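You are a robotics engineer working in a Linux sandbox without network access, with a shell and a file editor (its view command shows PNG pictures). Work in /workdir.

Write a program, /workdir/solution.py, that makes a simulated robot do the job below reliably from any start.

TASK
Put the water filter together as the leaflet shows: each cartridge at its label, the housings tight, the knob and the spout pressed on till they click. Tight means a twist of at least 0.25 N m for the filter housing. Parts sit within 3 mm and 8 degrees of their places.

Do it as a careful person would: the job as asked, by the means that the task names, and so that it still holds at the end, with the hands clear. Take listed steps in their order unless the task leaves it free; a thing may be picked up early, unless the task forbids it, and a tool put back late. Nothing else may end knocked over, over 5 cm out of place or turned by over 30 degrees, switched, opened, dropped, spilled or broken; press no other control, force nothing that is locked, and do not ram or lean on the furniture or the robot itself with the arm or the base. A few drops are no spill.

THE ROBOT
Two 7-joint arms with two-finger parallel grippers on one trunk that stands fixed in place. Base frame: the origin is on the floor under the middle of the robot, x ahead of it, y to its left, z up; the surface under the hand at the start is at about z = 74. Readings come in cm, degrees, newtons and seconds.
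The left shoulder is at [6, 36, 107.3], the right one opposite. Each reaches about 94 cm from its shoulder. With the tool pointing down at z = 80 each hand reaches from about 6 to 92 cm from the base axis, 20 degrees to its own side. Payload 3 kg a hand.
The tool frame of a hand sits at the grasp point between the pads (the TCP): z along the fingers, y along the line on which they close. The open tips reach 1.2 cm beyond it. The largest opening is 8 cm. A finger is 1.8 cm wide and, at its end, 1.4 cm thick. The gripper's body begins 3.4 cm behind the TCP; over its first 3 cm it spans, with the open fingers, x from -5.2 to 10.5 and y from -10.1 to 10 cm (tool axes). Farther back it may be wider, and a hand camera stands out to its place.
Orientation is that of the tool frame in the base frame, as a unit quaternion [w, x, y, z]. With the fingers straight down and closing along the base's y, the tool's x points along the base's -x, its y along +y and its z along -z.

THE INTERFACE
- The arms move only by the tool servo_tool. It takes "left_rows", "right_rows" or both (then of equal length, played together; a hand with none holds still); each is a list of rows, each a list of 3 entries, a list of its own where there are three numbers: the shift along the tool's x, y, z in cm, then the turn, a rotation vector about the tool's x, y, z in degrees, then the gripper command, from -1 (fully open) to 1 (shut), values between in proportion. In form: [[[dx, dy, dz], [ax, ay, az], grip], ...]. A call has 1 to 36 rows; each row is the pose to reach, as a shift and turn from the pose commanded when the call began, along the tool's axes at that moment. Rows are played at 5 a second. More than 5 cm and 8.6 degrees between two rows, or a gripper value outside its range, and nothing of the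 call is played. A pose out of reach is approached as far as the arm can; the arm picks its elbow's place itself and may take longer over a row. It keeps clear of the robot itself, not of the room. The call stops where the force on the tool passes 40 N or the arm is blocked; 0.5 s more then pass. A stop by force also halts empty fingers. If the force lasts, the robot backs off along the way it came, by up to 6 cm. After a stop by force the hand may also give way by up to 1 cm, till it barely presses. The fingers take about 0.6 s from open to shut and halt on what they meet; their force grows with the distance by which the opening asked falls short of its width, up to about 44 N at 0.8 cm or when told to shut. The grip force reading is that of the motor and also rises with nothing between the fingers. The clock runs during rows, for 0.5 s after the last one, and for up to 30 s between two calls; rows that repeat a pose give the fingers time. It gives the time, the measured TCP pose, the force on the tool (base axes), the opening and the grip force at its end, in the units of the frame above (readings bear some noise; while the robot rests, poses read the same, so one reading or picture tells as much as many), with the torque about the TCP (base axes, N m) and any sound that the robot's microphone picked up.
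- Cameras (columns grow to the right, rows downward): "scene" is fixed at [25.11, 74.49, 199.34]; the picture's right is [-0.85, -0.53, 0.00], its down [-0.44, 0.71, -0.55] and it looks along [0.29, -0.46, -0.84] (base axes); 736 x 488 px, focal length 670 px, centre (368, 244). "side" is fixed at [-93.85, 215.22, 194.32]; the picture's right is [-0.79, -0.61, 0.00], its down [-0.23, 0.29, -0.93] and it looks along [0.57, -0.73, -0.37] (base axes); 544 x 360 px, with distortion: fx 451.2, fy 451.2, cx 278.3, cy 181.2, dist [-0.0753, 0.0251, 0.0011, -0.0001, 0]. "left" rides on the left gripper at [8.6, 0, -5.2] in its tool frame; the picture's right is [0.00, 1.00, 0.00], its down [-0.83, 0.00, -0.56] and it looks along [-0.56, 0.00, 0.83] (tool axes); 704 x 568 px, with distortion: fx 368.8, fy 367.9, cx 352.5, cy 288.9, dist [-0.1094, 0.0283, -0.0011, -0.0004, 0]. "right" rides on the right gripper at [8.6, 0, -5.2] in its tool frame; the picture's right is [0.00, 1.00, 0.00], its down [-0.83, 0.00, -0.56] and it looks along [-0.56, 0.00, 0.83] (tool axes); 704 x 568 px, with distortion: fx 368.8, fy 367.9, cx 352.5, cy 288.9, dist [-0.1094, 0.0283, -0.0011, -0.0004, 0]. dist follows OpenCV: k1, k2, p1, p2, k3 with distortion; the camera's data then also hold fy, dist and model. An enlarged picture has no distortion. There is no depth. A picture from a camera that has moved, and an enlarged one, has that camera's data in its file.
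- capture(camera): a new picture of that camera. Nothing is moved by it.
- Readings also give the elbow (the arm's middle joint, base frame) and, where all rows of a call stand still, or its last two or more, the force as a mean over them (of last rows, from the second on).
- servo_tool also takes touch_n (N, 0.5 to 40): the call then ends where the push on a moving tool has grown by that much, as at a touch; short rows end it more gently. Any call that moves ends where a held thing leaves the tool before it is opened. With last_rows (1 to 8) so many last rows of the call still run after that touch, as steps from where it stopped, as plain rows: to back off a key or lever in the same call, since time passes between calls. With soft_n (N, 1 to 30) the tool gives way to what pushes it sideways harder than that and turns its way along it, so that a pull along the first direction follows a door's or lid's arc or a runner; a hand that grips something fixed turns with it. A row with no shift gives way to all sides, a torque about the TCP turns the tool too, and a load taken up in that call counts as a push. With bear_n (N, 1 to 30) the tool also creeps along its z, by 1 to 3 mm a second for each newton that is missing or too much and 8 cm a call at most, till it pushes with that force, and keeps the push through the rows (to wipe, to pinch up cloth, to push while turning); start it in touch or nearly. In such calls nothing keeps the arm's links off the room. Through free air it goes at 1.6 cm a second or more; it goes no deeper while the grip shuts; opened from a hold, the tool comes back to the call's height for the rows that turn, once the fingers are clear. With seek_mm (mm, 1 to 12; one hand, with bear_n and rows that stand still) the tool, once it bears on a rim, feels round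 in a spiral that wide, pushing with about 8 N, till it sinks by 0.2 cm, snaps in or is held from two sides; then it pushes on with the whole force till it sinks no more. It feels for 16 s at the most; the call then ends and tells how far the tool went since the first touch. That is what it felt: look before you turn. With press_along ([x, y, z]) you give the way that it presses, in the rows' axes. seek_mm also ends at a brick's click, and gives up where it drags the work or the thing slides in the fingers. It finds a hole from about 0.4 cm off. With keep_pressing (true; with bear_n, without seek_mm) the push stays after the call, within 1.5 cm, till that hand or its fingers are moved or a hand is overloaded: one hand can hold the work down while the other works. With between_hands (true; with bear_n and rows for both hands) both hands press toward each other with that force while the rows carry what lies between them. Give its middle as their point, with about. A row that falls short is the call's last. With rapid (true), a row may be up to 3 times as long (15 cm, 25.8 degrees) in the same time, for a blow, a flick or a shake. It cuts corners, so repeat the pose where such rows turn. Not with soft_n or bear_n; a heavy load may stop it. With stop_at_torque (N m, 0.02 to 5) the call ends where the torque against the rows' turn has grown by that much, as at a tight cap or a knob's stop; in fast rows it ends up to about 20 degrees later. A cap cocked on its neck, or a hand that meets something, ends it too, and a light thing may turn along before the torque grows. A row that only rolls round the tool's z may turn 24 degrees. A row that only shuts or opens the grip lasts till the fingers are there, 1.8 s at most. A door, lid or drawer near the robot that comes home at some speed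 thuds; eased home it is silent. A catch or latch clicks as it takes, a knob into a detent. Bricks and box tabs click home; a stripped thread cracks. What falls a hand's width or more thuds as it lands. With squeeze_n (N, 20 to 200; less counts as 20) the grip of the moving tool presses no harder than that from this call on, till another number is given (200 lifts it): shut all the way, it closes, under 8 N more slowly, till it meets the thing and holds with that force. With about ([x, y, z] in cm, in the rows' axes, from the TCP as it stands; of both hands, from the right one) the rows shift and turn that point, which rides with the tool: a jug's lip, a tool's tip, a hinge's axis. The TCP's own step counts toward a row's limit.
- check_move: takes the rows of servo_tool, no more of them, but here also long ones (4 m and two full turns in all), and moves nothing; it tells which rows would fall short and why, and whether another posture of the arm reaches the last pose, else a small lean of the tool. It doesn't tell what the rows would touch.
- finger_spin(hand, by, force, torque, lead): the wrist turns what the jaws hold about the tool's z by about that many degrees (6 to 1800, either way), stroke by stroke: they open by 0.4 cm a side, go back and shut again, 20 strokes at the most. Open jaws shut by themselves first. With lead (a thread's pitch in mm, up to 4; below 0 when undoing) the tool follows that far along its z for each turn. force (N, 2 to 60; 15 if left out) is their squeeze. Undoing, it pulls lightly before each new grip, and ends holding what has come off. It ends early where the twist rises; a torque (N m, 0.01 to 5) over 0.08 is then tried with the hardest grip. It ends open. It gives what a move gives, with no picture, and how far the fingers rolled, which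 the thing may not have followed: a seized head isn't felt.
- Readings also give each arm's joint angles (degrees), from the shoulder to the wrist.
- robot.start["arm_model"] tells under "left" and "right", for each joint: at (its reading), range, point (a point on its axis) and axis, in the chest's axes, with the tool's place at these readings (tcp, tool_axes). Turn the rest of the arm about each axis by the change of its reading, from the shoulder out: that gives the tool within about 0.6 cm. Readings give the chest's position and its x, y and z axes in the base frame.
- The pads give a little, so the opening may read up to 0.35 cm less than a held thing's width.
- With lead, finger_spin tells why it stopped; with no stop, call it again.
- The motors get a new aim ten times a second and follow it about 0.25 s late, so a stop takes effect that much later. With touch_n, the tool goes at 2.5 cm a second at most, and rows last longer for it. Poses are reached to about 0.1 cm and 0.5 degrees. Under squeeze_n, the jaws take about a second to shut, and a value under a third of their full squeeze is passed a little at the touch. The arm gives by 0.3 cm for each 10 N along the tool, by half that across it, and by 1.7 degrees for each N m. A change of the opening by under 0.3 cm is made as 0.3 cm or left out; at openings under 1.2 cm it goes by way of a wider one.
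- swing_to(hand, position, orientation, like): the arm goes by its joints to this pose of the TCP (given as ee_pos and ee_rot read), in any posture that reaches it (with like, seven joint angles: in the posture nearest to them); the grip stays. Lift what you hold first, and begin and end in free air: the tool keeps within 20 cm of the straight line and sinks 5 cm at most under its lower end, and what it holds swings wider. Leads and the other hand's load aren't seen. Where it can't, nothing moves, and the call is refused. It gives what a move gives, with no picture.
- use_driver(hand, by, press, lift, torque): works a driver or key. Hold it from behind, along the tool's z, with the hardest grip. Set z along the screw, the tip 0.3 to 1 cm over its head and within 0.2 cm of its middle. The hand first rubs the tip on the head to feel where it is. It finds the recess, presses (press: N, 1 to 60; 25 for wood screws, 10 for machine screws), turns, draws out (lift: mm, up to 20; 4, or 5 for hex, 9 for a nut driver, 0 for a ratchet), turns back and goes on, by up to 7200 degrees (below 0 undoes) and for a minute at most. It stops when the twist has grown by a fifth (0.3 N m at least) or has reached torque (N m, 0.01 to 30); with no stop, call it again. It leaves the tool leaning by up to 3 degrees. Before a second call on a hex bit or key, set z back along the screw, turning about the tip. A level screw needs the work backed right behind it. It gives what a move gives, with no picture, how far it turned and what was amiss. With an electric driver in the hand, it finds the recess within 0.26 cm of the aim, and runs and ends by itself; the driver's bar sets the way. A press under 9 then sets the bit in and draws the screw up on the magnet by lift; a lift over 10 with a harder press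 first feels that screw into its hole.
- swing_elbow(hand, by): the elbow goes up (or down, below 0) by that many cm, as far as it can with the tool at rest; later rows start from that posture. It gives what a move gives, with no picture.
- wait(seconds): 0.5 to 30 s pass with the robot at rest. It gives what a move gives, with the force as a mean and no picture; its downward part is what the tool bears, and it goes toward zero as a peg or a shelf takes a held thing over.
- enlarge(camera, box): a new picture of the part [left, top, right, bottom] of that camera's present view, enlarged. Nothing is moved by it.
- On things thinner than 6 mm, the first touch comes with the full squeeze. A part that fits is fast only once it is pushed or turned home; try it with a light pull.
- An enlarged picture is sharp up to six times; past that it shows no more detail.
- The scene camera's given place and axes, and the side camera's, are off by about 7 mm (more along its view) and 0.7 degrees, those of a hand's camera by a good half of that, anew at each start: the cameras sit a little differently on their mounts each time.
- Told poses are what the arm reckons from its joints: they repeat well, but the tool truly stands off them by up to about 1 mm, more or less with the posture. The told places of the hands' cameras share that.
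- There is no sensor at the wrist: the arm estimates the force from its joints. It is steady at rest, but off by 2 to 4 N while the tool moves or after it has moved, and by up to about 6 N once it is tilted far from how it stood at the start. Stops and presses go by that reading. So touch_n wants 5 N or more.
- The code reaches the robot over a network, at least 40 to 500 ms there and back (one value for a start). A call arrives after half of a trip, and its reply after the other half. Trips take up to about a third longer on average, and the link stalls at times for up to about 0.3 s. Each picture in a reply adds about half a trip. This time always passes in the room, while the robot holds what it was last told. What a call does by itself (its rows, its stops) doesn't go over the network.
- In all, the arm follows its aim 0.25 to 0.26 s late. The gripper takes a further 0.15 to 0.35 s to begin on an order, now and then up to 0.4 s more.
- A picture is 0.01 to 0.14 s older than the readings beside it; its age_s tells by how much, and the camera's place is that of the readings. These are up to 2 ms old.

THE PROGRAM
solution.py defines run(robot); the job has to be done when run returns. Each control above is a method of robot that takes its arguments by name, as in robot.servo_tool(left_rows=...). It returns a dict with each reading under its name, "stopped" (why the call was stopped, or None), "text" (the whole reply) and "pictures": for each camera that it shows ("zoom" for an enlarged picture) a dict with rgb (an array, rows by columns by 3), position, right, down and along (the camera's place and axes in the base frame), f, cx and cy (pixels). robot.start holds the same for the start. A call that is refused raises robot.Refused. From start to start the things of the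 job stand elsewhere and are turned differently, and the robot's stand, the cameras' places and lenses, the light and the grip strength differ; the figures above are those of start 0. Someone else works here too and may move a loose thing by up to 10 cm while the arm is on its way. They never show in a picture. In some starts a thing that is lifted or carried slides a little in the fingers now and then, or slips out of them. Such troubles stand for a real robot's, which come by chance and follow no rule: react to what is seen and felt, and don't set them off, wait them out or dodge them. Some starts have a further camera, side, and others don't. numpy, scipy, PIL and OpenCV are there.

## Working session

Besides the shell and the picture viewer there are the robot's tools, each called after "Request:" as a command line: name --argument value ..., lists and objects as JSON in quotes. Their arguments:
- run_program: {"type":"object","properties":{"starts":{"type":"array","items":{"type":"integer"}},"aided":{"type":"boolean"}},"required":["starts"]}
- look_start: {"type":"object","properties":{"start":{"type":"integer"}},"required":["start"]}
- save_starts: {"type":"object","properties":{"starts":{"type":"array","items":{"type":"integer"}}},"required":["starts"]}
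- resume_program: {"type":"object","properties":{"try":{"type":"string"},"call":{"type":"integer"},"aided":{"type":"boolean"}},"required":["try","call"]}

Start 0 reads:
clock: 0.0
left_ee_pos: [56.19, 35.02, 102.54]
left_ee_rot: [0.0, 0.0, 1.0, 0.0]
left_force: [0.0, 0.0, 0.0]
left_moment: [0.0, 0.0, 0.0]
left_gripper_width: 8.02
left_gripper_force: 0.0
left_joint angles: [-1.6, -4.6, 2.7, 131.1, 0.3, 53.5, 0.9]
left_elbow: [11.71, 35.8, 139.5]
right_ee_pos: [62.17, -16.49, 112.42]
right_ee_rot: [0.0, -0.001, 1.0, 0.0]
right_force: [0.0, 0.0, 0.0]
right_moment: [0.0, 0.0, 0.0]
right_gripper_width: 8.02
right_gripper_force: 0.0
right_joint angles: [14.4, 6.3, 5.0, 102.8, -0.6, 71.0, 19.5]
right_elbow: [17.11, -32.39, 137.8]
chest position: [0.0, -0.0, 107.29]
chest axes: [[1.0, 0.0004, 0.0], [-0.0004, 1.0, 0.0], [0.0, 0.0, 1.0]]
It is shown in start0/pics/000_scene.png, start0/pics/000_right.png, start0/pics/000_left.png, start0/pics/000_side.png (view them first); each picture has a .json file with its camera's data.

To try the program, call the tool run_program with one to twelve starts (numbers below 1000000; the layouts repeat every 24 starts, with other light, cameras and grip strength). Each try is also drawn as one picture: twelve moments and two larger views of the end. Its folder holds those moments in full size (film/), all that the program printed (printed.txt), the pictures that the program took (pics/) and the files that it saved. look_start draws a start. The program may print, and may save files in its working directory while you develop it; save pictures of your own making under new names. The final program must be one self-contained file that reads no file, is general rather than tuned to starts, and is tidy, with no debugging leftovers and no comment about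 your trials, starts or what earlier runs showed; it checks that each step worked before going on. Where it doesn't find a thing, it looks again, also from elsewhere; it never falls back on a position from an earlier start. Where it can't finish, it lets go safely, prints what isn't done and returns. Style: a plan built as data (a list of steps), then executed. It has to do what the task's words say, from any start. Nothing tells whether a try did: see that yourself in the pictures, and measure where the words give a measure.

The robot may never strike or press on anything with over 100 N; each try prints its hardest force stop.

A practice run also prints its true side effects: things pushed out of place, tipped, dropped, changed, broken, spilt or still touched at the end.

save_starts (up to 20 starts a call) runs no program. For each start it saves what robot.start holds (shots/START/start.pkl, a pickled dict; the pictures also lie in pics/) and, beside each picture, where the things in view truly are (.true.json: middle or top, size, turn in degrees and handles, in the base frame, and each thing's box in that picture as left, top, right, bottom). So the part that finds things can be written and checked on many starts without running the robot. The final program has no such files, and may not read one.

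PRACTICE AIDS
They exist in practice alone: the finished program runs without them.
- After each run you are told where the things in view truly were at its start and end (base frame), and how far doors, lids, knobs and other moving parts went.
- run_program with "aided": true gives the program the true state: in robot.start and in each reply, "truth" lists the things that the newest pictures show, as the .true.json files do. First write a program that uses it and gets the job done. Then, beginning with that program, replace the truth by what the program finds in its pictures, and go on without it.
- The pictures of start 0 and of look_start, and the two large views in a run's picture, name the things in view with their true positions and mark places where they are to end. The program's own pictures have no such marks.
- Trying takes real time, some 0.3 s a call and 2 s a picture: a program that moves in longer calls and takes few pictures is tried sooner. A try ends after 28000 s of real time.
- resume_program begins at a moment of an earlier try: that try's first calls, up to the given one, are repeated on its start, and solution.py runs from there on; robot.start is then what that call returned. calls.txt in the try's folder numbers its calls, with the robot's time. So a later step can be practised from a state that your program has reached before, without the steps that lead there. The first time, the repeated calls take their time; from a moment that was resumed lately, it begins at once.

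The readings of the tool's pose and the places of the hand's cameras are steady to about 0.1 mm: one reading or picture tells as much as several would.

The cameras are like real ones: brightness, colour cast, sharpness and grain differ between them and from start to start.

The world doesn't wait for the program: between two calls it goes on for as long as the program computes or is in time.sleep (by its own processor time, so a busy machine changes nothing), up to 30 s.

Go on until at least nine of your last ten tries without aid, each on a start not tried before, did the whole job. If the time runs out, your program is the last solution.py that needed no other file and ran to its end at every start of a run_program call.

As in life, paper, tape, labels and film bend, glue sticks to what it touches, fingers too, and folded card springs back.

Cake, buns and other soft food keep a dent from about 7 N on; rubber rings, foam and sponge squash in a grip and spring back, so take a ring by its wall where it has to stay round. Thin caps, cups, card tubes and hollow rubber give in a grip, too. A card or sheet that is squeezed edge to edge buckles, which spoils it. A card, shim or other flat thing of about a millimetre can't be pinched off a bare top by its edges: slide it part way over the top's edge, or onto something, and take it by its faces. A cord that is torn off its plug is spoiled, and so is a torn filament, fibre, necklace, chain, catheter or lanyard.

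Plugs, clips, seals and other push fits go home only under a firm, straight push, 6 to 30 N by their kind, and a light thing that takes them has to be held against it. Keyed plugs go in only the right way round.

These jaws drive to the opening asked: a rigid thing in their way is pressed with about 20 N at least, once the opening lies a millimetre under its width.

```bash
cd /workdir; ls -laR . | head -50; cat start0/pics/*.json; nproc; free -g; python3 -c "import cv2, scipy, numpy, sys; print(cv2.__version__, scipy.__version__, numpy.__version__, sys.version)"
```

```text
.:
total 16
drwxr-xr-x  4 agent agent 4096 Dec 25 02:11 .
drwxr-xr-x 22 root  root  4096 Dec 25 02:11 ..
drwxr-xr-x  2 agent agent 4096 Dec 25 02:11 pics
drwxr-xr-x  3 agent agent 4096 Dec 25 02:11 start0

./pics:
total 8
drwxr-xr-x 2 agent agent 4096 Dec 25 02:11 .
drwxr-xr-x 4 agent agent 4096 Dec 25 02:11 ..

./start0:
total 12
drwxr-xr-x 3 agent agent 4096 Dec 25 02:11 .
drwxr-xr-x 4 agent agent 4096 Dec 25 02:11 ..
drwxr-xr-x 2 agent agent 4096 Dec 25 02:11 pics

./start0/pics:
total 1856
drwxr-xr-x 2 agent agent   4096 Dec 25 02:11 .
drwxr-xr-x 3 agent agent   4096 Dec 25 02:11 ..
-rw-r--r-- 1 agent agent    272 Jan  1  1970 000_left.json
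-rw-r--r-- 1 agent agent 562816 Jan  1  1970 000_left.png
-rw-r--r-- 1 agent agent    269 Jan  1  1970 000_right.json
-rw-r--r-- 1 agent agent 505287 Jan  1  1970 000_right.png
-rw-r--r-- 1 agent agent    196 Jan  1  1970 000_scene.json
-rw-r--r-- 1 agent agent 507219 Jan  1  1970 000_scene.png
-rw-r--r-- 1 agent agent    276 Jan  1  1970 000_side.json
-rw-r--r-- 1 agent agent 291314 Jan  1  1970 000_side.png
{"position": [47.61, 34.98, 107.69], "right": [-0.0001, 1.0, -0.0001], "down": [0.8274, 0.0002, 0.5616], "along": [0.5616, -0.0, -0.8274], "f": 368.8, "cx": 352.5, "cy": 288.9, "fy": 367.9, "dist": [-0.1094, 0.0283, -0.0011, -0.0004, 0], "model": "radial", "age_s": 0.099}{"position": [53.47, -16.5, 117.6], "right": [-0.0013, 1.0, 0.0002], "down": [0.827, 0.001, 0.5622], "along": [0.5622, 0.0009, -0.827], "f": 368.8, "cx": 352.5, "cy": 288.9, "fy": 367.9, "dist": [-0.1094, 0.0283, -0.0011, -0.0004, 0], "model": "radial", "age_s": 0.117}{"position": [25.11, 74.49, 199.34], "right": [-0.8482, -0.5296, 0.0], "down": [-0.443, 0.7096, -0.5479], "along": [0.2902, -0.4647, -0.8365], "f": 670.4, "cx": 368.0, "cy": 244.0, "age_s": 0.114}{"position": [-93.85, 215.22, 194.32], "right": [-0.7896, -0.6137, 0.0], "down": [-0.2293, 0.295, -0.9276], "along": [0.5693, -0.7324, -0.3736], "f": 451.2, "cx": 278.3, "cy": 181.2, "fy": 451.2, "dist": [-0.0753, 0.0251, 0.0011, -0.0001, 0], "model": "radial", "age_s": 0.09}2
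               total        used        free      shared  buff/cache   available
Mem:               3           0           3           0           0           3
Swap:              0           0           0
4.12.0 1.16.1 2.3.5 3.13.15 (main, Aug  5 2026, 12:25:43) [GCC 15.3.0]
```

View /workdir/start0/pics/000_scene.png

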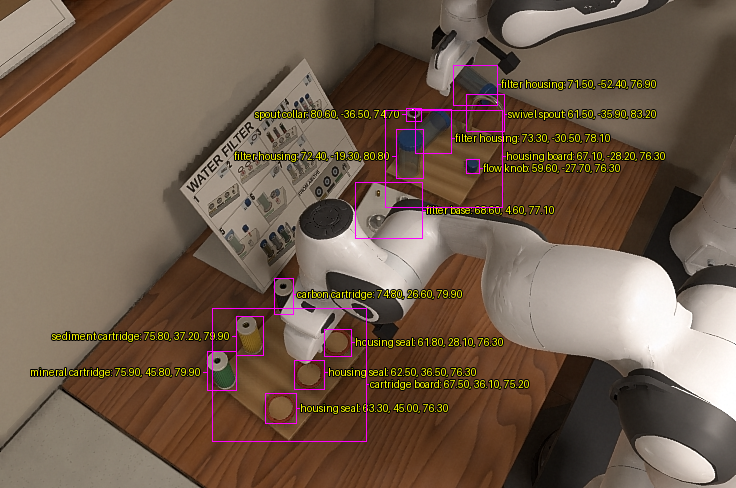

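View /workdir/start0/pics/000_right.png

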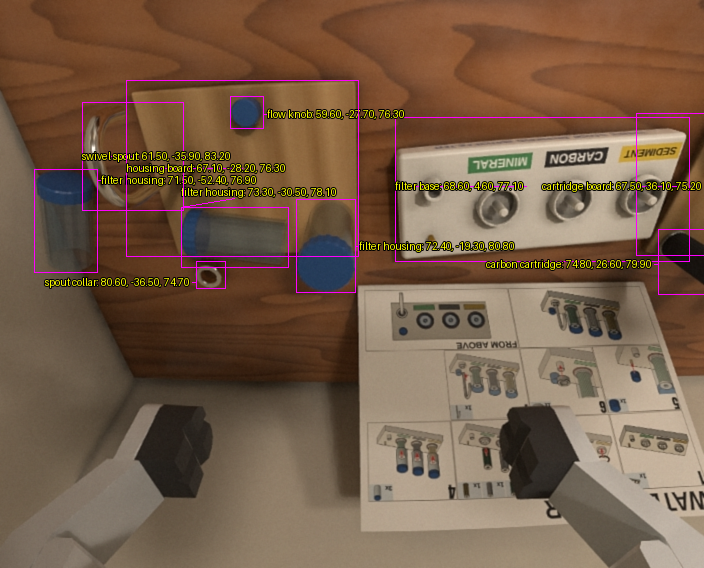

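View /workdir/start0/pics/000_left.png

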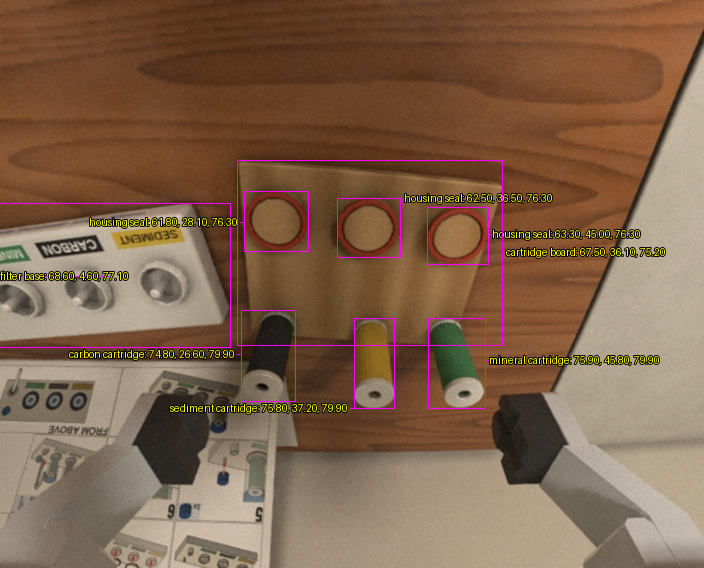

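View /workdir/start0/pics/000_side.png

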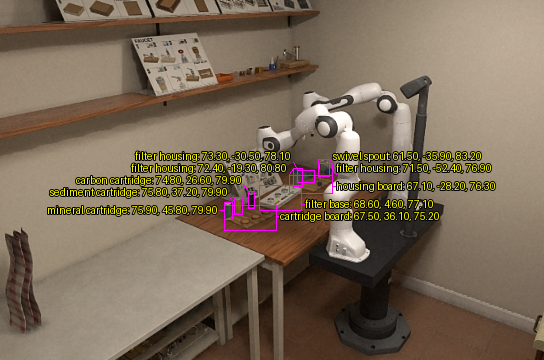

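Request:
save_starts --starts '[0,1,2,3,4,5,6,7,8,9,10,11]'

```text
shots/0: start.pkl, pics/000_scene.true.json, pics/000_right.true.json, pics/000_left.true.json, pics/000_side.true.json
shots/1: start.pkl, pics/000_scene.true.json, pics/000_right.true.json, pics/000_left.true.json, pics/000_side.true.json
shots/2: start.pkl, pics/000_scene.true.json, pics/000_right.true.json, pics/000_left.true.json, pics/000_side.true.json
shots/3: start.pkl, pics/000_scene.true.json, pics/000_right.true.json, pics/000_left.true.json, pics/000_side.true.json
shots/4: start.pkl, pics/000_scene.true.json, pics/000_right.true.json, pics/000_left.true.json, pics/000_side.true.json
shots/5: start.pkl, pics/000_scene.true.json, pics/000_right.true.json, pics/000_left.true.json, pics/000_side.true.json
shots/6: start.pkl, pics/000_scene.true.json, pics/000_right.true.json, pics/000_left.true.json, pics/000_side.true.json
shots/7: start.pkl, pics/000_scene.true.json, pics/000_right.true.json, pics/000_left.true.json, pics/000_side.true.json
shots/8: start.pkl, pics/000_scene.true.json, pics/000_right.true.json, pics/000_left.true.json, pics/000_side.true.json
shots/9: start.pkl, pics/000_scene.true.json, pics/000_right.true.json, pics/000_left.true.json, pics/000_side.true.json
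shots/10: start.pkl, pics/000_scene.true.json, pics/000_right.true.json, pics/000_left.true.json, pics/000_side.true.json
shots/11: start.pkl, pics/000_scene.true.json, pics/000_right.true.json, pics/000_left.true.json, pics/000_side.true.json
```

```bash
cd /workdir; cat > solution.py <<'EOF'
import numpy as np
def run(robot):
    print(robot.start.keys())
    print(robot.start['text'])
    print(robot.start['arm_model'])
    print(robot.start.get('truth'))
    r = robot.enlarge(camera='right', box=[355, 280, 704, 540])
    print(r['text'])
    r = robot.enlarge(camera='scene', box=[170, 50, 390, 300])
    r = robot.enlarge(camera='right', box=[355, 280, 530, 420])
    r = robot.enlarge(camera='right', box=[500, 280, 690, 420])
    r = robot.enlarge(camera='right', box=[385, 110, 704, 270])
    r = robot.enlarge(camera='right', box=[20, 70, 370, 300])
    r = robot.enlarge(camera='left', box=[230, 150, 510, 420])
EOF
```

```text
(no output)
```

Request:
run_program --starts '[0]' --aided true

```text
start 0: the program ran to its end; ended at 1 s after 7 calls; force stops 0; side effects: none; picture: runs/002_start0/film.png
truly, at the start (base frame, cm): filter base middle [68.6, 4.6, 77.1], turned -84.0 degrees; housing seal middle [63.3, 45.0, 76.3], turned -95.0 degrees; sediment cartridge middle [75.8, 37.2, 79.9], turned -57.0 degrees; housing seal middle [62.5, 36.5, 76.3], turned -95.0 degrees; carbon cartridge middle [74.8, 26.6, 79.9], turned -159.0 degrees; housing seal middle [61.8, 28.1, 76.3], turned -95.0 degrees; mineral cartridge middle [75.9, 45.8, 79.9], turned -137.0 degrees; spout collar middle [80.6, -36.5, 74.7], turned -17.0 degrees; filter housing middle [72.4, -19.3, 80.8], turned -89.0 degrees; filter housing middle [73.3, -30.5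, 78.1], turned 82.0 degrees; filter housing middle [71.5, -52.4, 76.9], turned 101.0 degrees; flow knob middle [59.6, -27.7, 76.3], turned 2.0 degrees; swivel spout middle [61.5, -35.9, 83.2], turned -89.0 degrees; cartridge board middle [67.5, 36.1, 75.2], turned -95.0 degrees; housing board middle [67.1, -28.2, 76.3], turned -89.0 degrees
truly, at the end (base frame, cm): filter base middle [68.6, 4.6, 77.1], turned -84.0 degrees; housing seal middle [63.3, 45.0, 76.3], turned -95.0 degrees; sediment cartridge middle [75.8, 37.2, 79.9], turned -57.0 degrees; housing seal middle [62.5, 36.5, 76.3], turned -95.0 degrees; carbon cartridge middle [74.8, 26.6, 79.9], turned -159.0 degrees; housing seal middle [61.8, 28.1, 76.3], turned -95.0 degrees; mineral cartridge middle [75.9, 45.8, 79.9], turned -137.0 degrees; spout collar middle [80.6, -36.5, 74.7], turned -17.0 degrees; filter housing middle [72.4, -19.3, 80.8], turned -89.0 degrees; filter housing middle [73.3, -30.5, 78.1], turned 82.0 degrees; filter housing middle [71.5, -52.4, 76.9], turned 101.0 degrees; flow knob middle [59.6, -27.7, 76.3], turned 2.0 degrees; swivel spout middle [61.5, -35.9, 83.2], turned -89.0 degrees; cartridge board middle [67.5, 36.1, 75.2], turned -95.0 degrees; housing board middle [67.1, -28.2, 76.3], turned -89.0 degrees
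[53.84, -19.45, 25.81], [62.14, -16.5, 15.11]], 'axis': [[0.0, 0.0, 1.0], [-0.2481, 0.9687, 0.0], [0.1055, 0.027, 0.994], [-0.3315, 0.9434, 0.0095], [0.8909, 0.3164, -0.3257], [-0.3346, 0.9423, 0.0], [0.0002, 0.0001, -1.0]], 'slides': [False, False, False, False, False, False, False], 'tcp': [62.14, -16.5, 5.11], 'tool_axes': [[-1.0, -0.0006, -0.0002], [-0.0006, 1.0, 0.0001], [0.0002, 0.0001, -1.0]]}}
[{'name': 'filter base', 'centre': [68.6, 4.6, 77.1], 'size': [32.0, 13.0, 6.3], 'yaw': -84.0, 'tilt': 0, 'foot_top_z': [74.0, 80.3]}, {'name': 'housing seal', 'centre': [63.3, 45.0, 76.3], 'size': [5.8, 5.8, 0.4], 'yaw': -95.0, 'tilt': 0, 'foot_top_z': [76.1, 76.5]}, {'name': 'sediment cartridge', 'centre': [75.8, 37.2, 79.9], 'size': [3.8, 3.8, 9.5], 'yaw': -57.0, 'tilt': 0, 'foot_top_z': [75.2, 84.7]}, {'name': 'housing seal', 'centre': [62.5, 36.5, 76.3], 'size': [5.8, 5.8, 0.4], 'yaw': -95.0, 'tilt': 0, 'foot_top_z': [76.1, 76.5]}, {'name': 'carbon cartridge', 'centre': [74.8, 26.6, 79.9], 'size': [3.8, 3.8, 9.5], 'yaw': -159.0, 'tilt': 0, 'foot_top_z': [75.2, 84.7]}, {'name': 'housing seal', 'centre': [61.8, 28.1, 76.3], 'size': [5.8, 5.8, 0.4], 'yaw': -95.0, 'tilt': 0, 'foot_top_z': [76.1, 76.5]}, {'name': 'mineral cartridge', 'centre': [75.9, 45.8, 79.9], 'size': [3.8, 3.8, 9.5], 'yaw': -137.0, 'tilt': 0, 'foot_top_z': [75.2, 84.7]}, {'name': 'spout collar', 'centre': [80.6, -36.5, 74.7], 'size': [3.6, 3.6, 1.4], 'yaw': -17.0, 'tilt': 0, 'foot_top_z': [74.0, 75.4]}, {'name': 'filter housing', 'centre': [72.4, -19.3, 80.8], 'size': [5.8, 5.8, 11.3], 'yaw': -89.0, 'tilt': 0, 'foot_top_z': [75.2, 86.5]}, {'name': 'filter housing', 'centre': [73.3, -30.5, 78.1], 'size': [5.8, 5.8, 11.3], 'yaw': 82.0, 'tilt': 89, 'foot_top_z': [75.1, 81.0]}, {'name': 'filter housing', 'centre':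 [71.5, -52.4, 76.9], 'size': [5.8, 5.8, 11.3], 'yaw': 101.0, 'tilt': 89, 'foot_top_z': [73.9, 79.9]}, {'name': 'flow knob', 'centre': [59.6, -27.7, 76.3], 'size': [2.8, 2.8, 2.2], 'yaw': 2.0, 'tilt': 0, 'foot_top_z': [75.2, 77.4]}, {'name': 'swivel spout', 'centre': [61.5, -35.9, 83.2], 'size': [1.2, 8.4, 16.2], 'yaw': -89.0, 'tilt': 1, 'foot_top_z': [75.1, 91.4]}, {'name': 'cartridge board', 'centre': [67.5, 36.1, 75.2], 'size': [24.0, 20.0, 2.4], 'yaw': -95.0, 'tilt': 0, 'foot_top_z': [74.0, 76.4]}, {'name': 'housing board', 'centre': [67.1, -28.2, 76.3], 'size': [24.0, 20.0, 4.7], 'yaw': -89.0, 'tilt': 0, 'foot_top_z': [74.0, 78.7]}]
1.80 times; it has an f, cx and cy of its own
```

```bash
cd /workdir; ls -R runs/002_start0; head -c 5000 runs/002_start0/printed.txt; cat runs/002_start0/calls.txt
```

```text
runs/002_start0:
calls.txt
film
film.png
pics
printed.txt
solution.py

runs/002_start0/film:
00_0s.png
01_0s.png
02_0s.png
03_0s.png
04_0s.png
05_0s.png
06_1s.png
07_1s.png
08_1s.png
09_1s.png
10_1s.png
11_1s.png

runs/002_start0/pics:
000_left.json
000_left.png
000_right.json
000_right.png
000_scene.json
000_scene.png
000_side.json
000_side.png
001_zoom.json
001_zoom.png
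002_zoom.json
002_zoom.png
003_zoom.json
003_zoom.png
004_zoom.json
004_zoom.png
005_zoom.json
005_zoom.png
006_zoom.json
006_zoom.png
007_zoom.json
007_zoom.png
dict_keys(['stopped', 'text', 'clock', 'left_ee_pos', 'left_ee_rot', 'left_force', 'left_moment', 'left_gripper_width', 'left_gripper_force', 'left_joint angles', 'left_elbow', 'right_ee_pos', 'right_ee_rot', 'right_force', 'right_moment', 'right_gripper_width', 'right_gripper_force', 'right_joint angles', 'right_elbow', 'chest position', 'chest axes', 'truth', 'pictures', 'arm_model'])
clock: 0.0
left_ee_pos: [56.19, 35.02, 102.54]
left_ee_rot: [0.0, 0.0, 1.0, 0.0]
left_force: [0.0, 0.0, 0.0]
left_moment: [0.0, 0.0, 0.0]
left_gripper_width: 8.02
left_gripper_force: 0.0
left_joint angles: [-1.6, -4.6, 2.7, 131.1, 0.3, 53.5, 0.9]
left_elbow: [11.71, 35.8, 139.5]
right_ee_pos: [62.17, -16.49, 112.42]
right_ee_rot: [0.0, -0.001, 1.0, 0.0]
right_force: [0.0, 0.0, 0.0]
right_moment: [0.0, 0.0, 0.0]
right_gripper_width: 8.02
right_gripper_force: 0.0
right_joint angles: [14.4, 6.3, 5.0, 102.8, -0.6, 71.0, 19.5]
right_elbow: [17.11, -32.39, 137.8]
chest position: [0.0, -0.0, 107.29]
chest axes: [[1.0, 0.0004, 0.0], [-0.0004, 1.0, 0.0], [0.0, 0.0, 1.0]]
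{'left': {'at': [-1.57, -4.62, 2.69, 131.14, 0.27, 53.51, 0.93], 'range': [[-164.0, 164.0], [-99.0, 99.0], [-164.0, 164.0], [6.0, 174.0], [-164.0, 164.0], [-33.0, 179.0], [-209.0, 119.0]], 'point': [[6.0, 36.0, 0.0], [6.0, 36.0, 0.0], [3.46, 35.93, 31.5], [11.68, 35.77, 32.16], [47.44, 35.14, 15.94], [47.44, 35.14, 15.94], [56.23, 35.0, 5.23]], 'axis': [[0.0, 0.0, -1.0], [-0.0275, 0.9996, 0.0], [0.0805, 0.0022, -0.9968], [0.0193, 0.9998, 0.0038], [-0.8035, 0.0133, 0.5951], [0.0165, 0.9999, 0.0], [0.0006, 0.0, 1.0]], 'slides': [False, False, False, False, False, False, False], 'tcp': [56.23, 34.99, -4.77], 'tool_axes': [[-1.0, 0.0003, 0.0006], [0.0003, 1.0, 0.0], [-0.0006, 0.0, -1.0]]}, 'right': {'at': [14.37, 6.26, 5.03, 102.78, -0.58, 70.97, 19.51], 'range': [[-164.0, 164.0], [-99.0, 99.0], [-164.0, 164.0], [6.0, 174.0], [-164.0, 164.0], [-33.0, 179.0], [-209.0, 119.0]], 'point': [[6.0, -36.0, 0.0], [6.0, -36.0, 0.0], [9.34, -35.15, 31.41], [17.07, -32.42, 30.52], [53.84, -19.45, 25.81], [53.84, -19.45, 25.81], [62.14, -16.5, 15.11]], 'axis': [[0.0, 0.0, 1.0], [-0.2481, 0.9687, 0.0], [0.1055, 0.027, 0.994], [-0.3315, 0.9434, 0.0095], [0.8909, 0.3164, -0.3257], [-0.3346, 0.9423, 0.0], [0.0002, 0.0001, -1.0]], 'slides': [False, False, False, False, False, False, False], 'tcp': [62.14, -16.5, 5.11], 'tool_axes': [[-1.0, -0.0006, -0.0002], [-0.0006, 1.0, 0.0001], [0.0002, 0.0001, -1.0]]}}
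[{'name': 'filter base', 'centre': [68.6, 4.6, 77.1], 'size': [32.0, 13.0, 6.3], 'yaw': -84.0, 'tilt': 0, 'foot_top_z': [74.0, 80.3]}, {'name': 'housing seal', 'centre': [63.3, 45.0, 76.3], 'size': [5.8, 5.8, 0.4], 'yaw': -95.0, 'tilt': 0, 'foot_top_z': [76.1, 76.5]}, {'name': 'sediment cartridge', 'centre': [75.8, 37.2, 79.9], 'size': [3.8, 3.8, 9.5], 'yaw': -57.0, 'tilt': 0, 'foot_top_z': [75.2, 84.7]}, {'name': 'housing seal', 'centre': [62.5, 36.5, 76.3], 'size': [5.8, 5.8, 0.4], 'yaw': -95.0, 'tilt': 0, 'foot_top_z': [76.1, 76.5]}, {'name': 'carbon cartridge', 'centre': [74.8, 26.6, 79.9], 'size': [3.8, 3.8, 9.5], 'yaw': -159.0, 'tilt': 0, 'foot_top_z': [75.2, 84.7]}, {'name': 'housing seal', 'centre': [61.8, 28.1, 76.3], 'size': [5.8, 5.8, 0.4], 'yaw': -95.0, 'tilt': 0, 'foot_top_z': [76.1, 76.5]}, {'name': 'mineral cartridge', 'centre': [75.9, 45.8, 79.9], 'size': [3.8, 3.8, 9.5], 'yaw': -137.0, 'tilt': 0, 'foot_top_z': [75.2, 84.7]}, {'name': 'spout collar', 'centre': [80.6, -36.5, 74.7], 'size': [3.6, 3.6, 1.4], 'yaw': -17.0, 'tilt': 0, 'foot_top_z': [74.0, 75.4]}, {'name': 'filter housing', 'centre': [72.4, -19.3, 80.8], 'size': [5.8, 5.8, 11.3], 'yaw': -89.0, 'tilt': 0, 'foot_top_z': [75.2, 86.5]}, {'name': 'filter housing', 'centre': [73.3, -30.5, 78.1], 'size': [5.8, 5.8, 11.3], 'yaw': 82.0, 'tilt': 89, 'foot_top_z': [75.1, 81.0]}, {'name': 'filter housing', 'centre': [71.5, -52.4, 76.9], 'size': [5.8, 5.8, 11.3], 'yaw': 101.0, 'tilt': 89, 'foot_top_z': [73.9, 79.9]}, {'name': 'flow knob', 'centre': [59.6, -27.7, 76.3], 'size': [2.8, 2.8, 2.2], 'yaw': 2.0, 'tilt': 0, 'foot_top_z': [75.2, 77.4]}, {'name': 'swivel spout', 'centre': [61.5, -35.9, 83.2], 'size': [1.2, 8.4, 16.2], 'yaw': -89.0, 'tilt': 1, 'foot_top_z': [75.1, 91.4]}, {'name': 'cartridge board', 'centre':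 [67.5, 36.1, 75.2], 'size': [24.0, 20.0, 2.4], 'yaw': -95.0, 'tilt': 0, 'foot_top_z': [74.0, 76.4]}, {'name': 'housing board', 'centre': [67.1, -28.2, 76.3], 'size': [24.0, 20.0, 4.7], 'yaw': -89.0, 'tilt': 0, 'foot_top_z': [74.0, 78.7]}]
1.80 times; it has an f, cx and cy of its own
1 0.1 s enlarge
2 0.2 s enlarge
3 0.3 s enlarge
4 0.4 s enlarge
5 0.5 s enlarge
6 0.7 s enlarge
7 0.8 s enlarge
```

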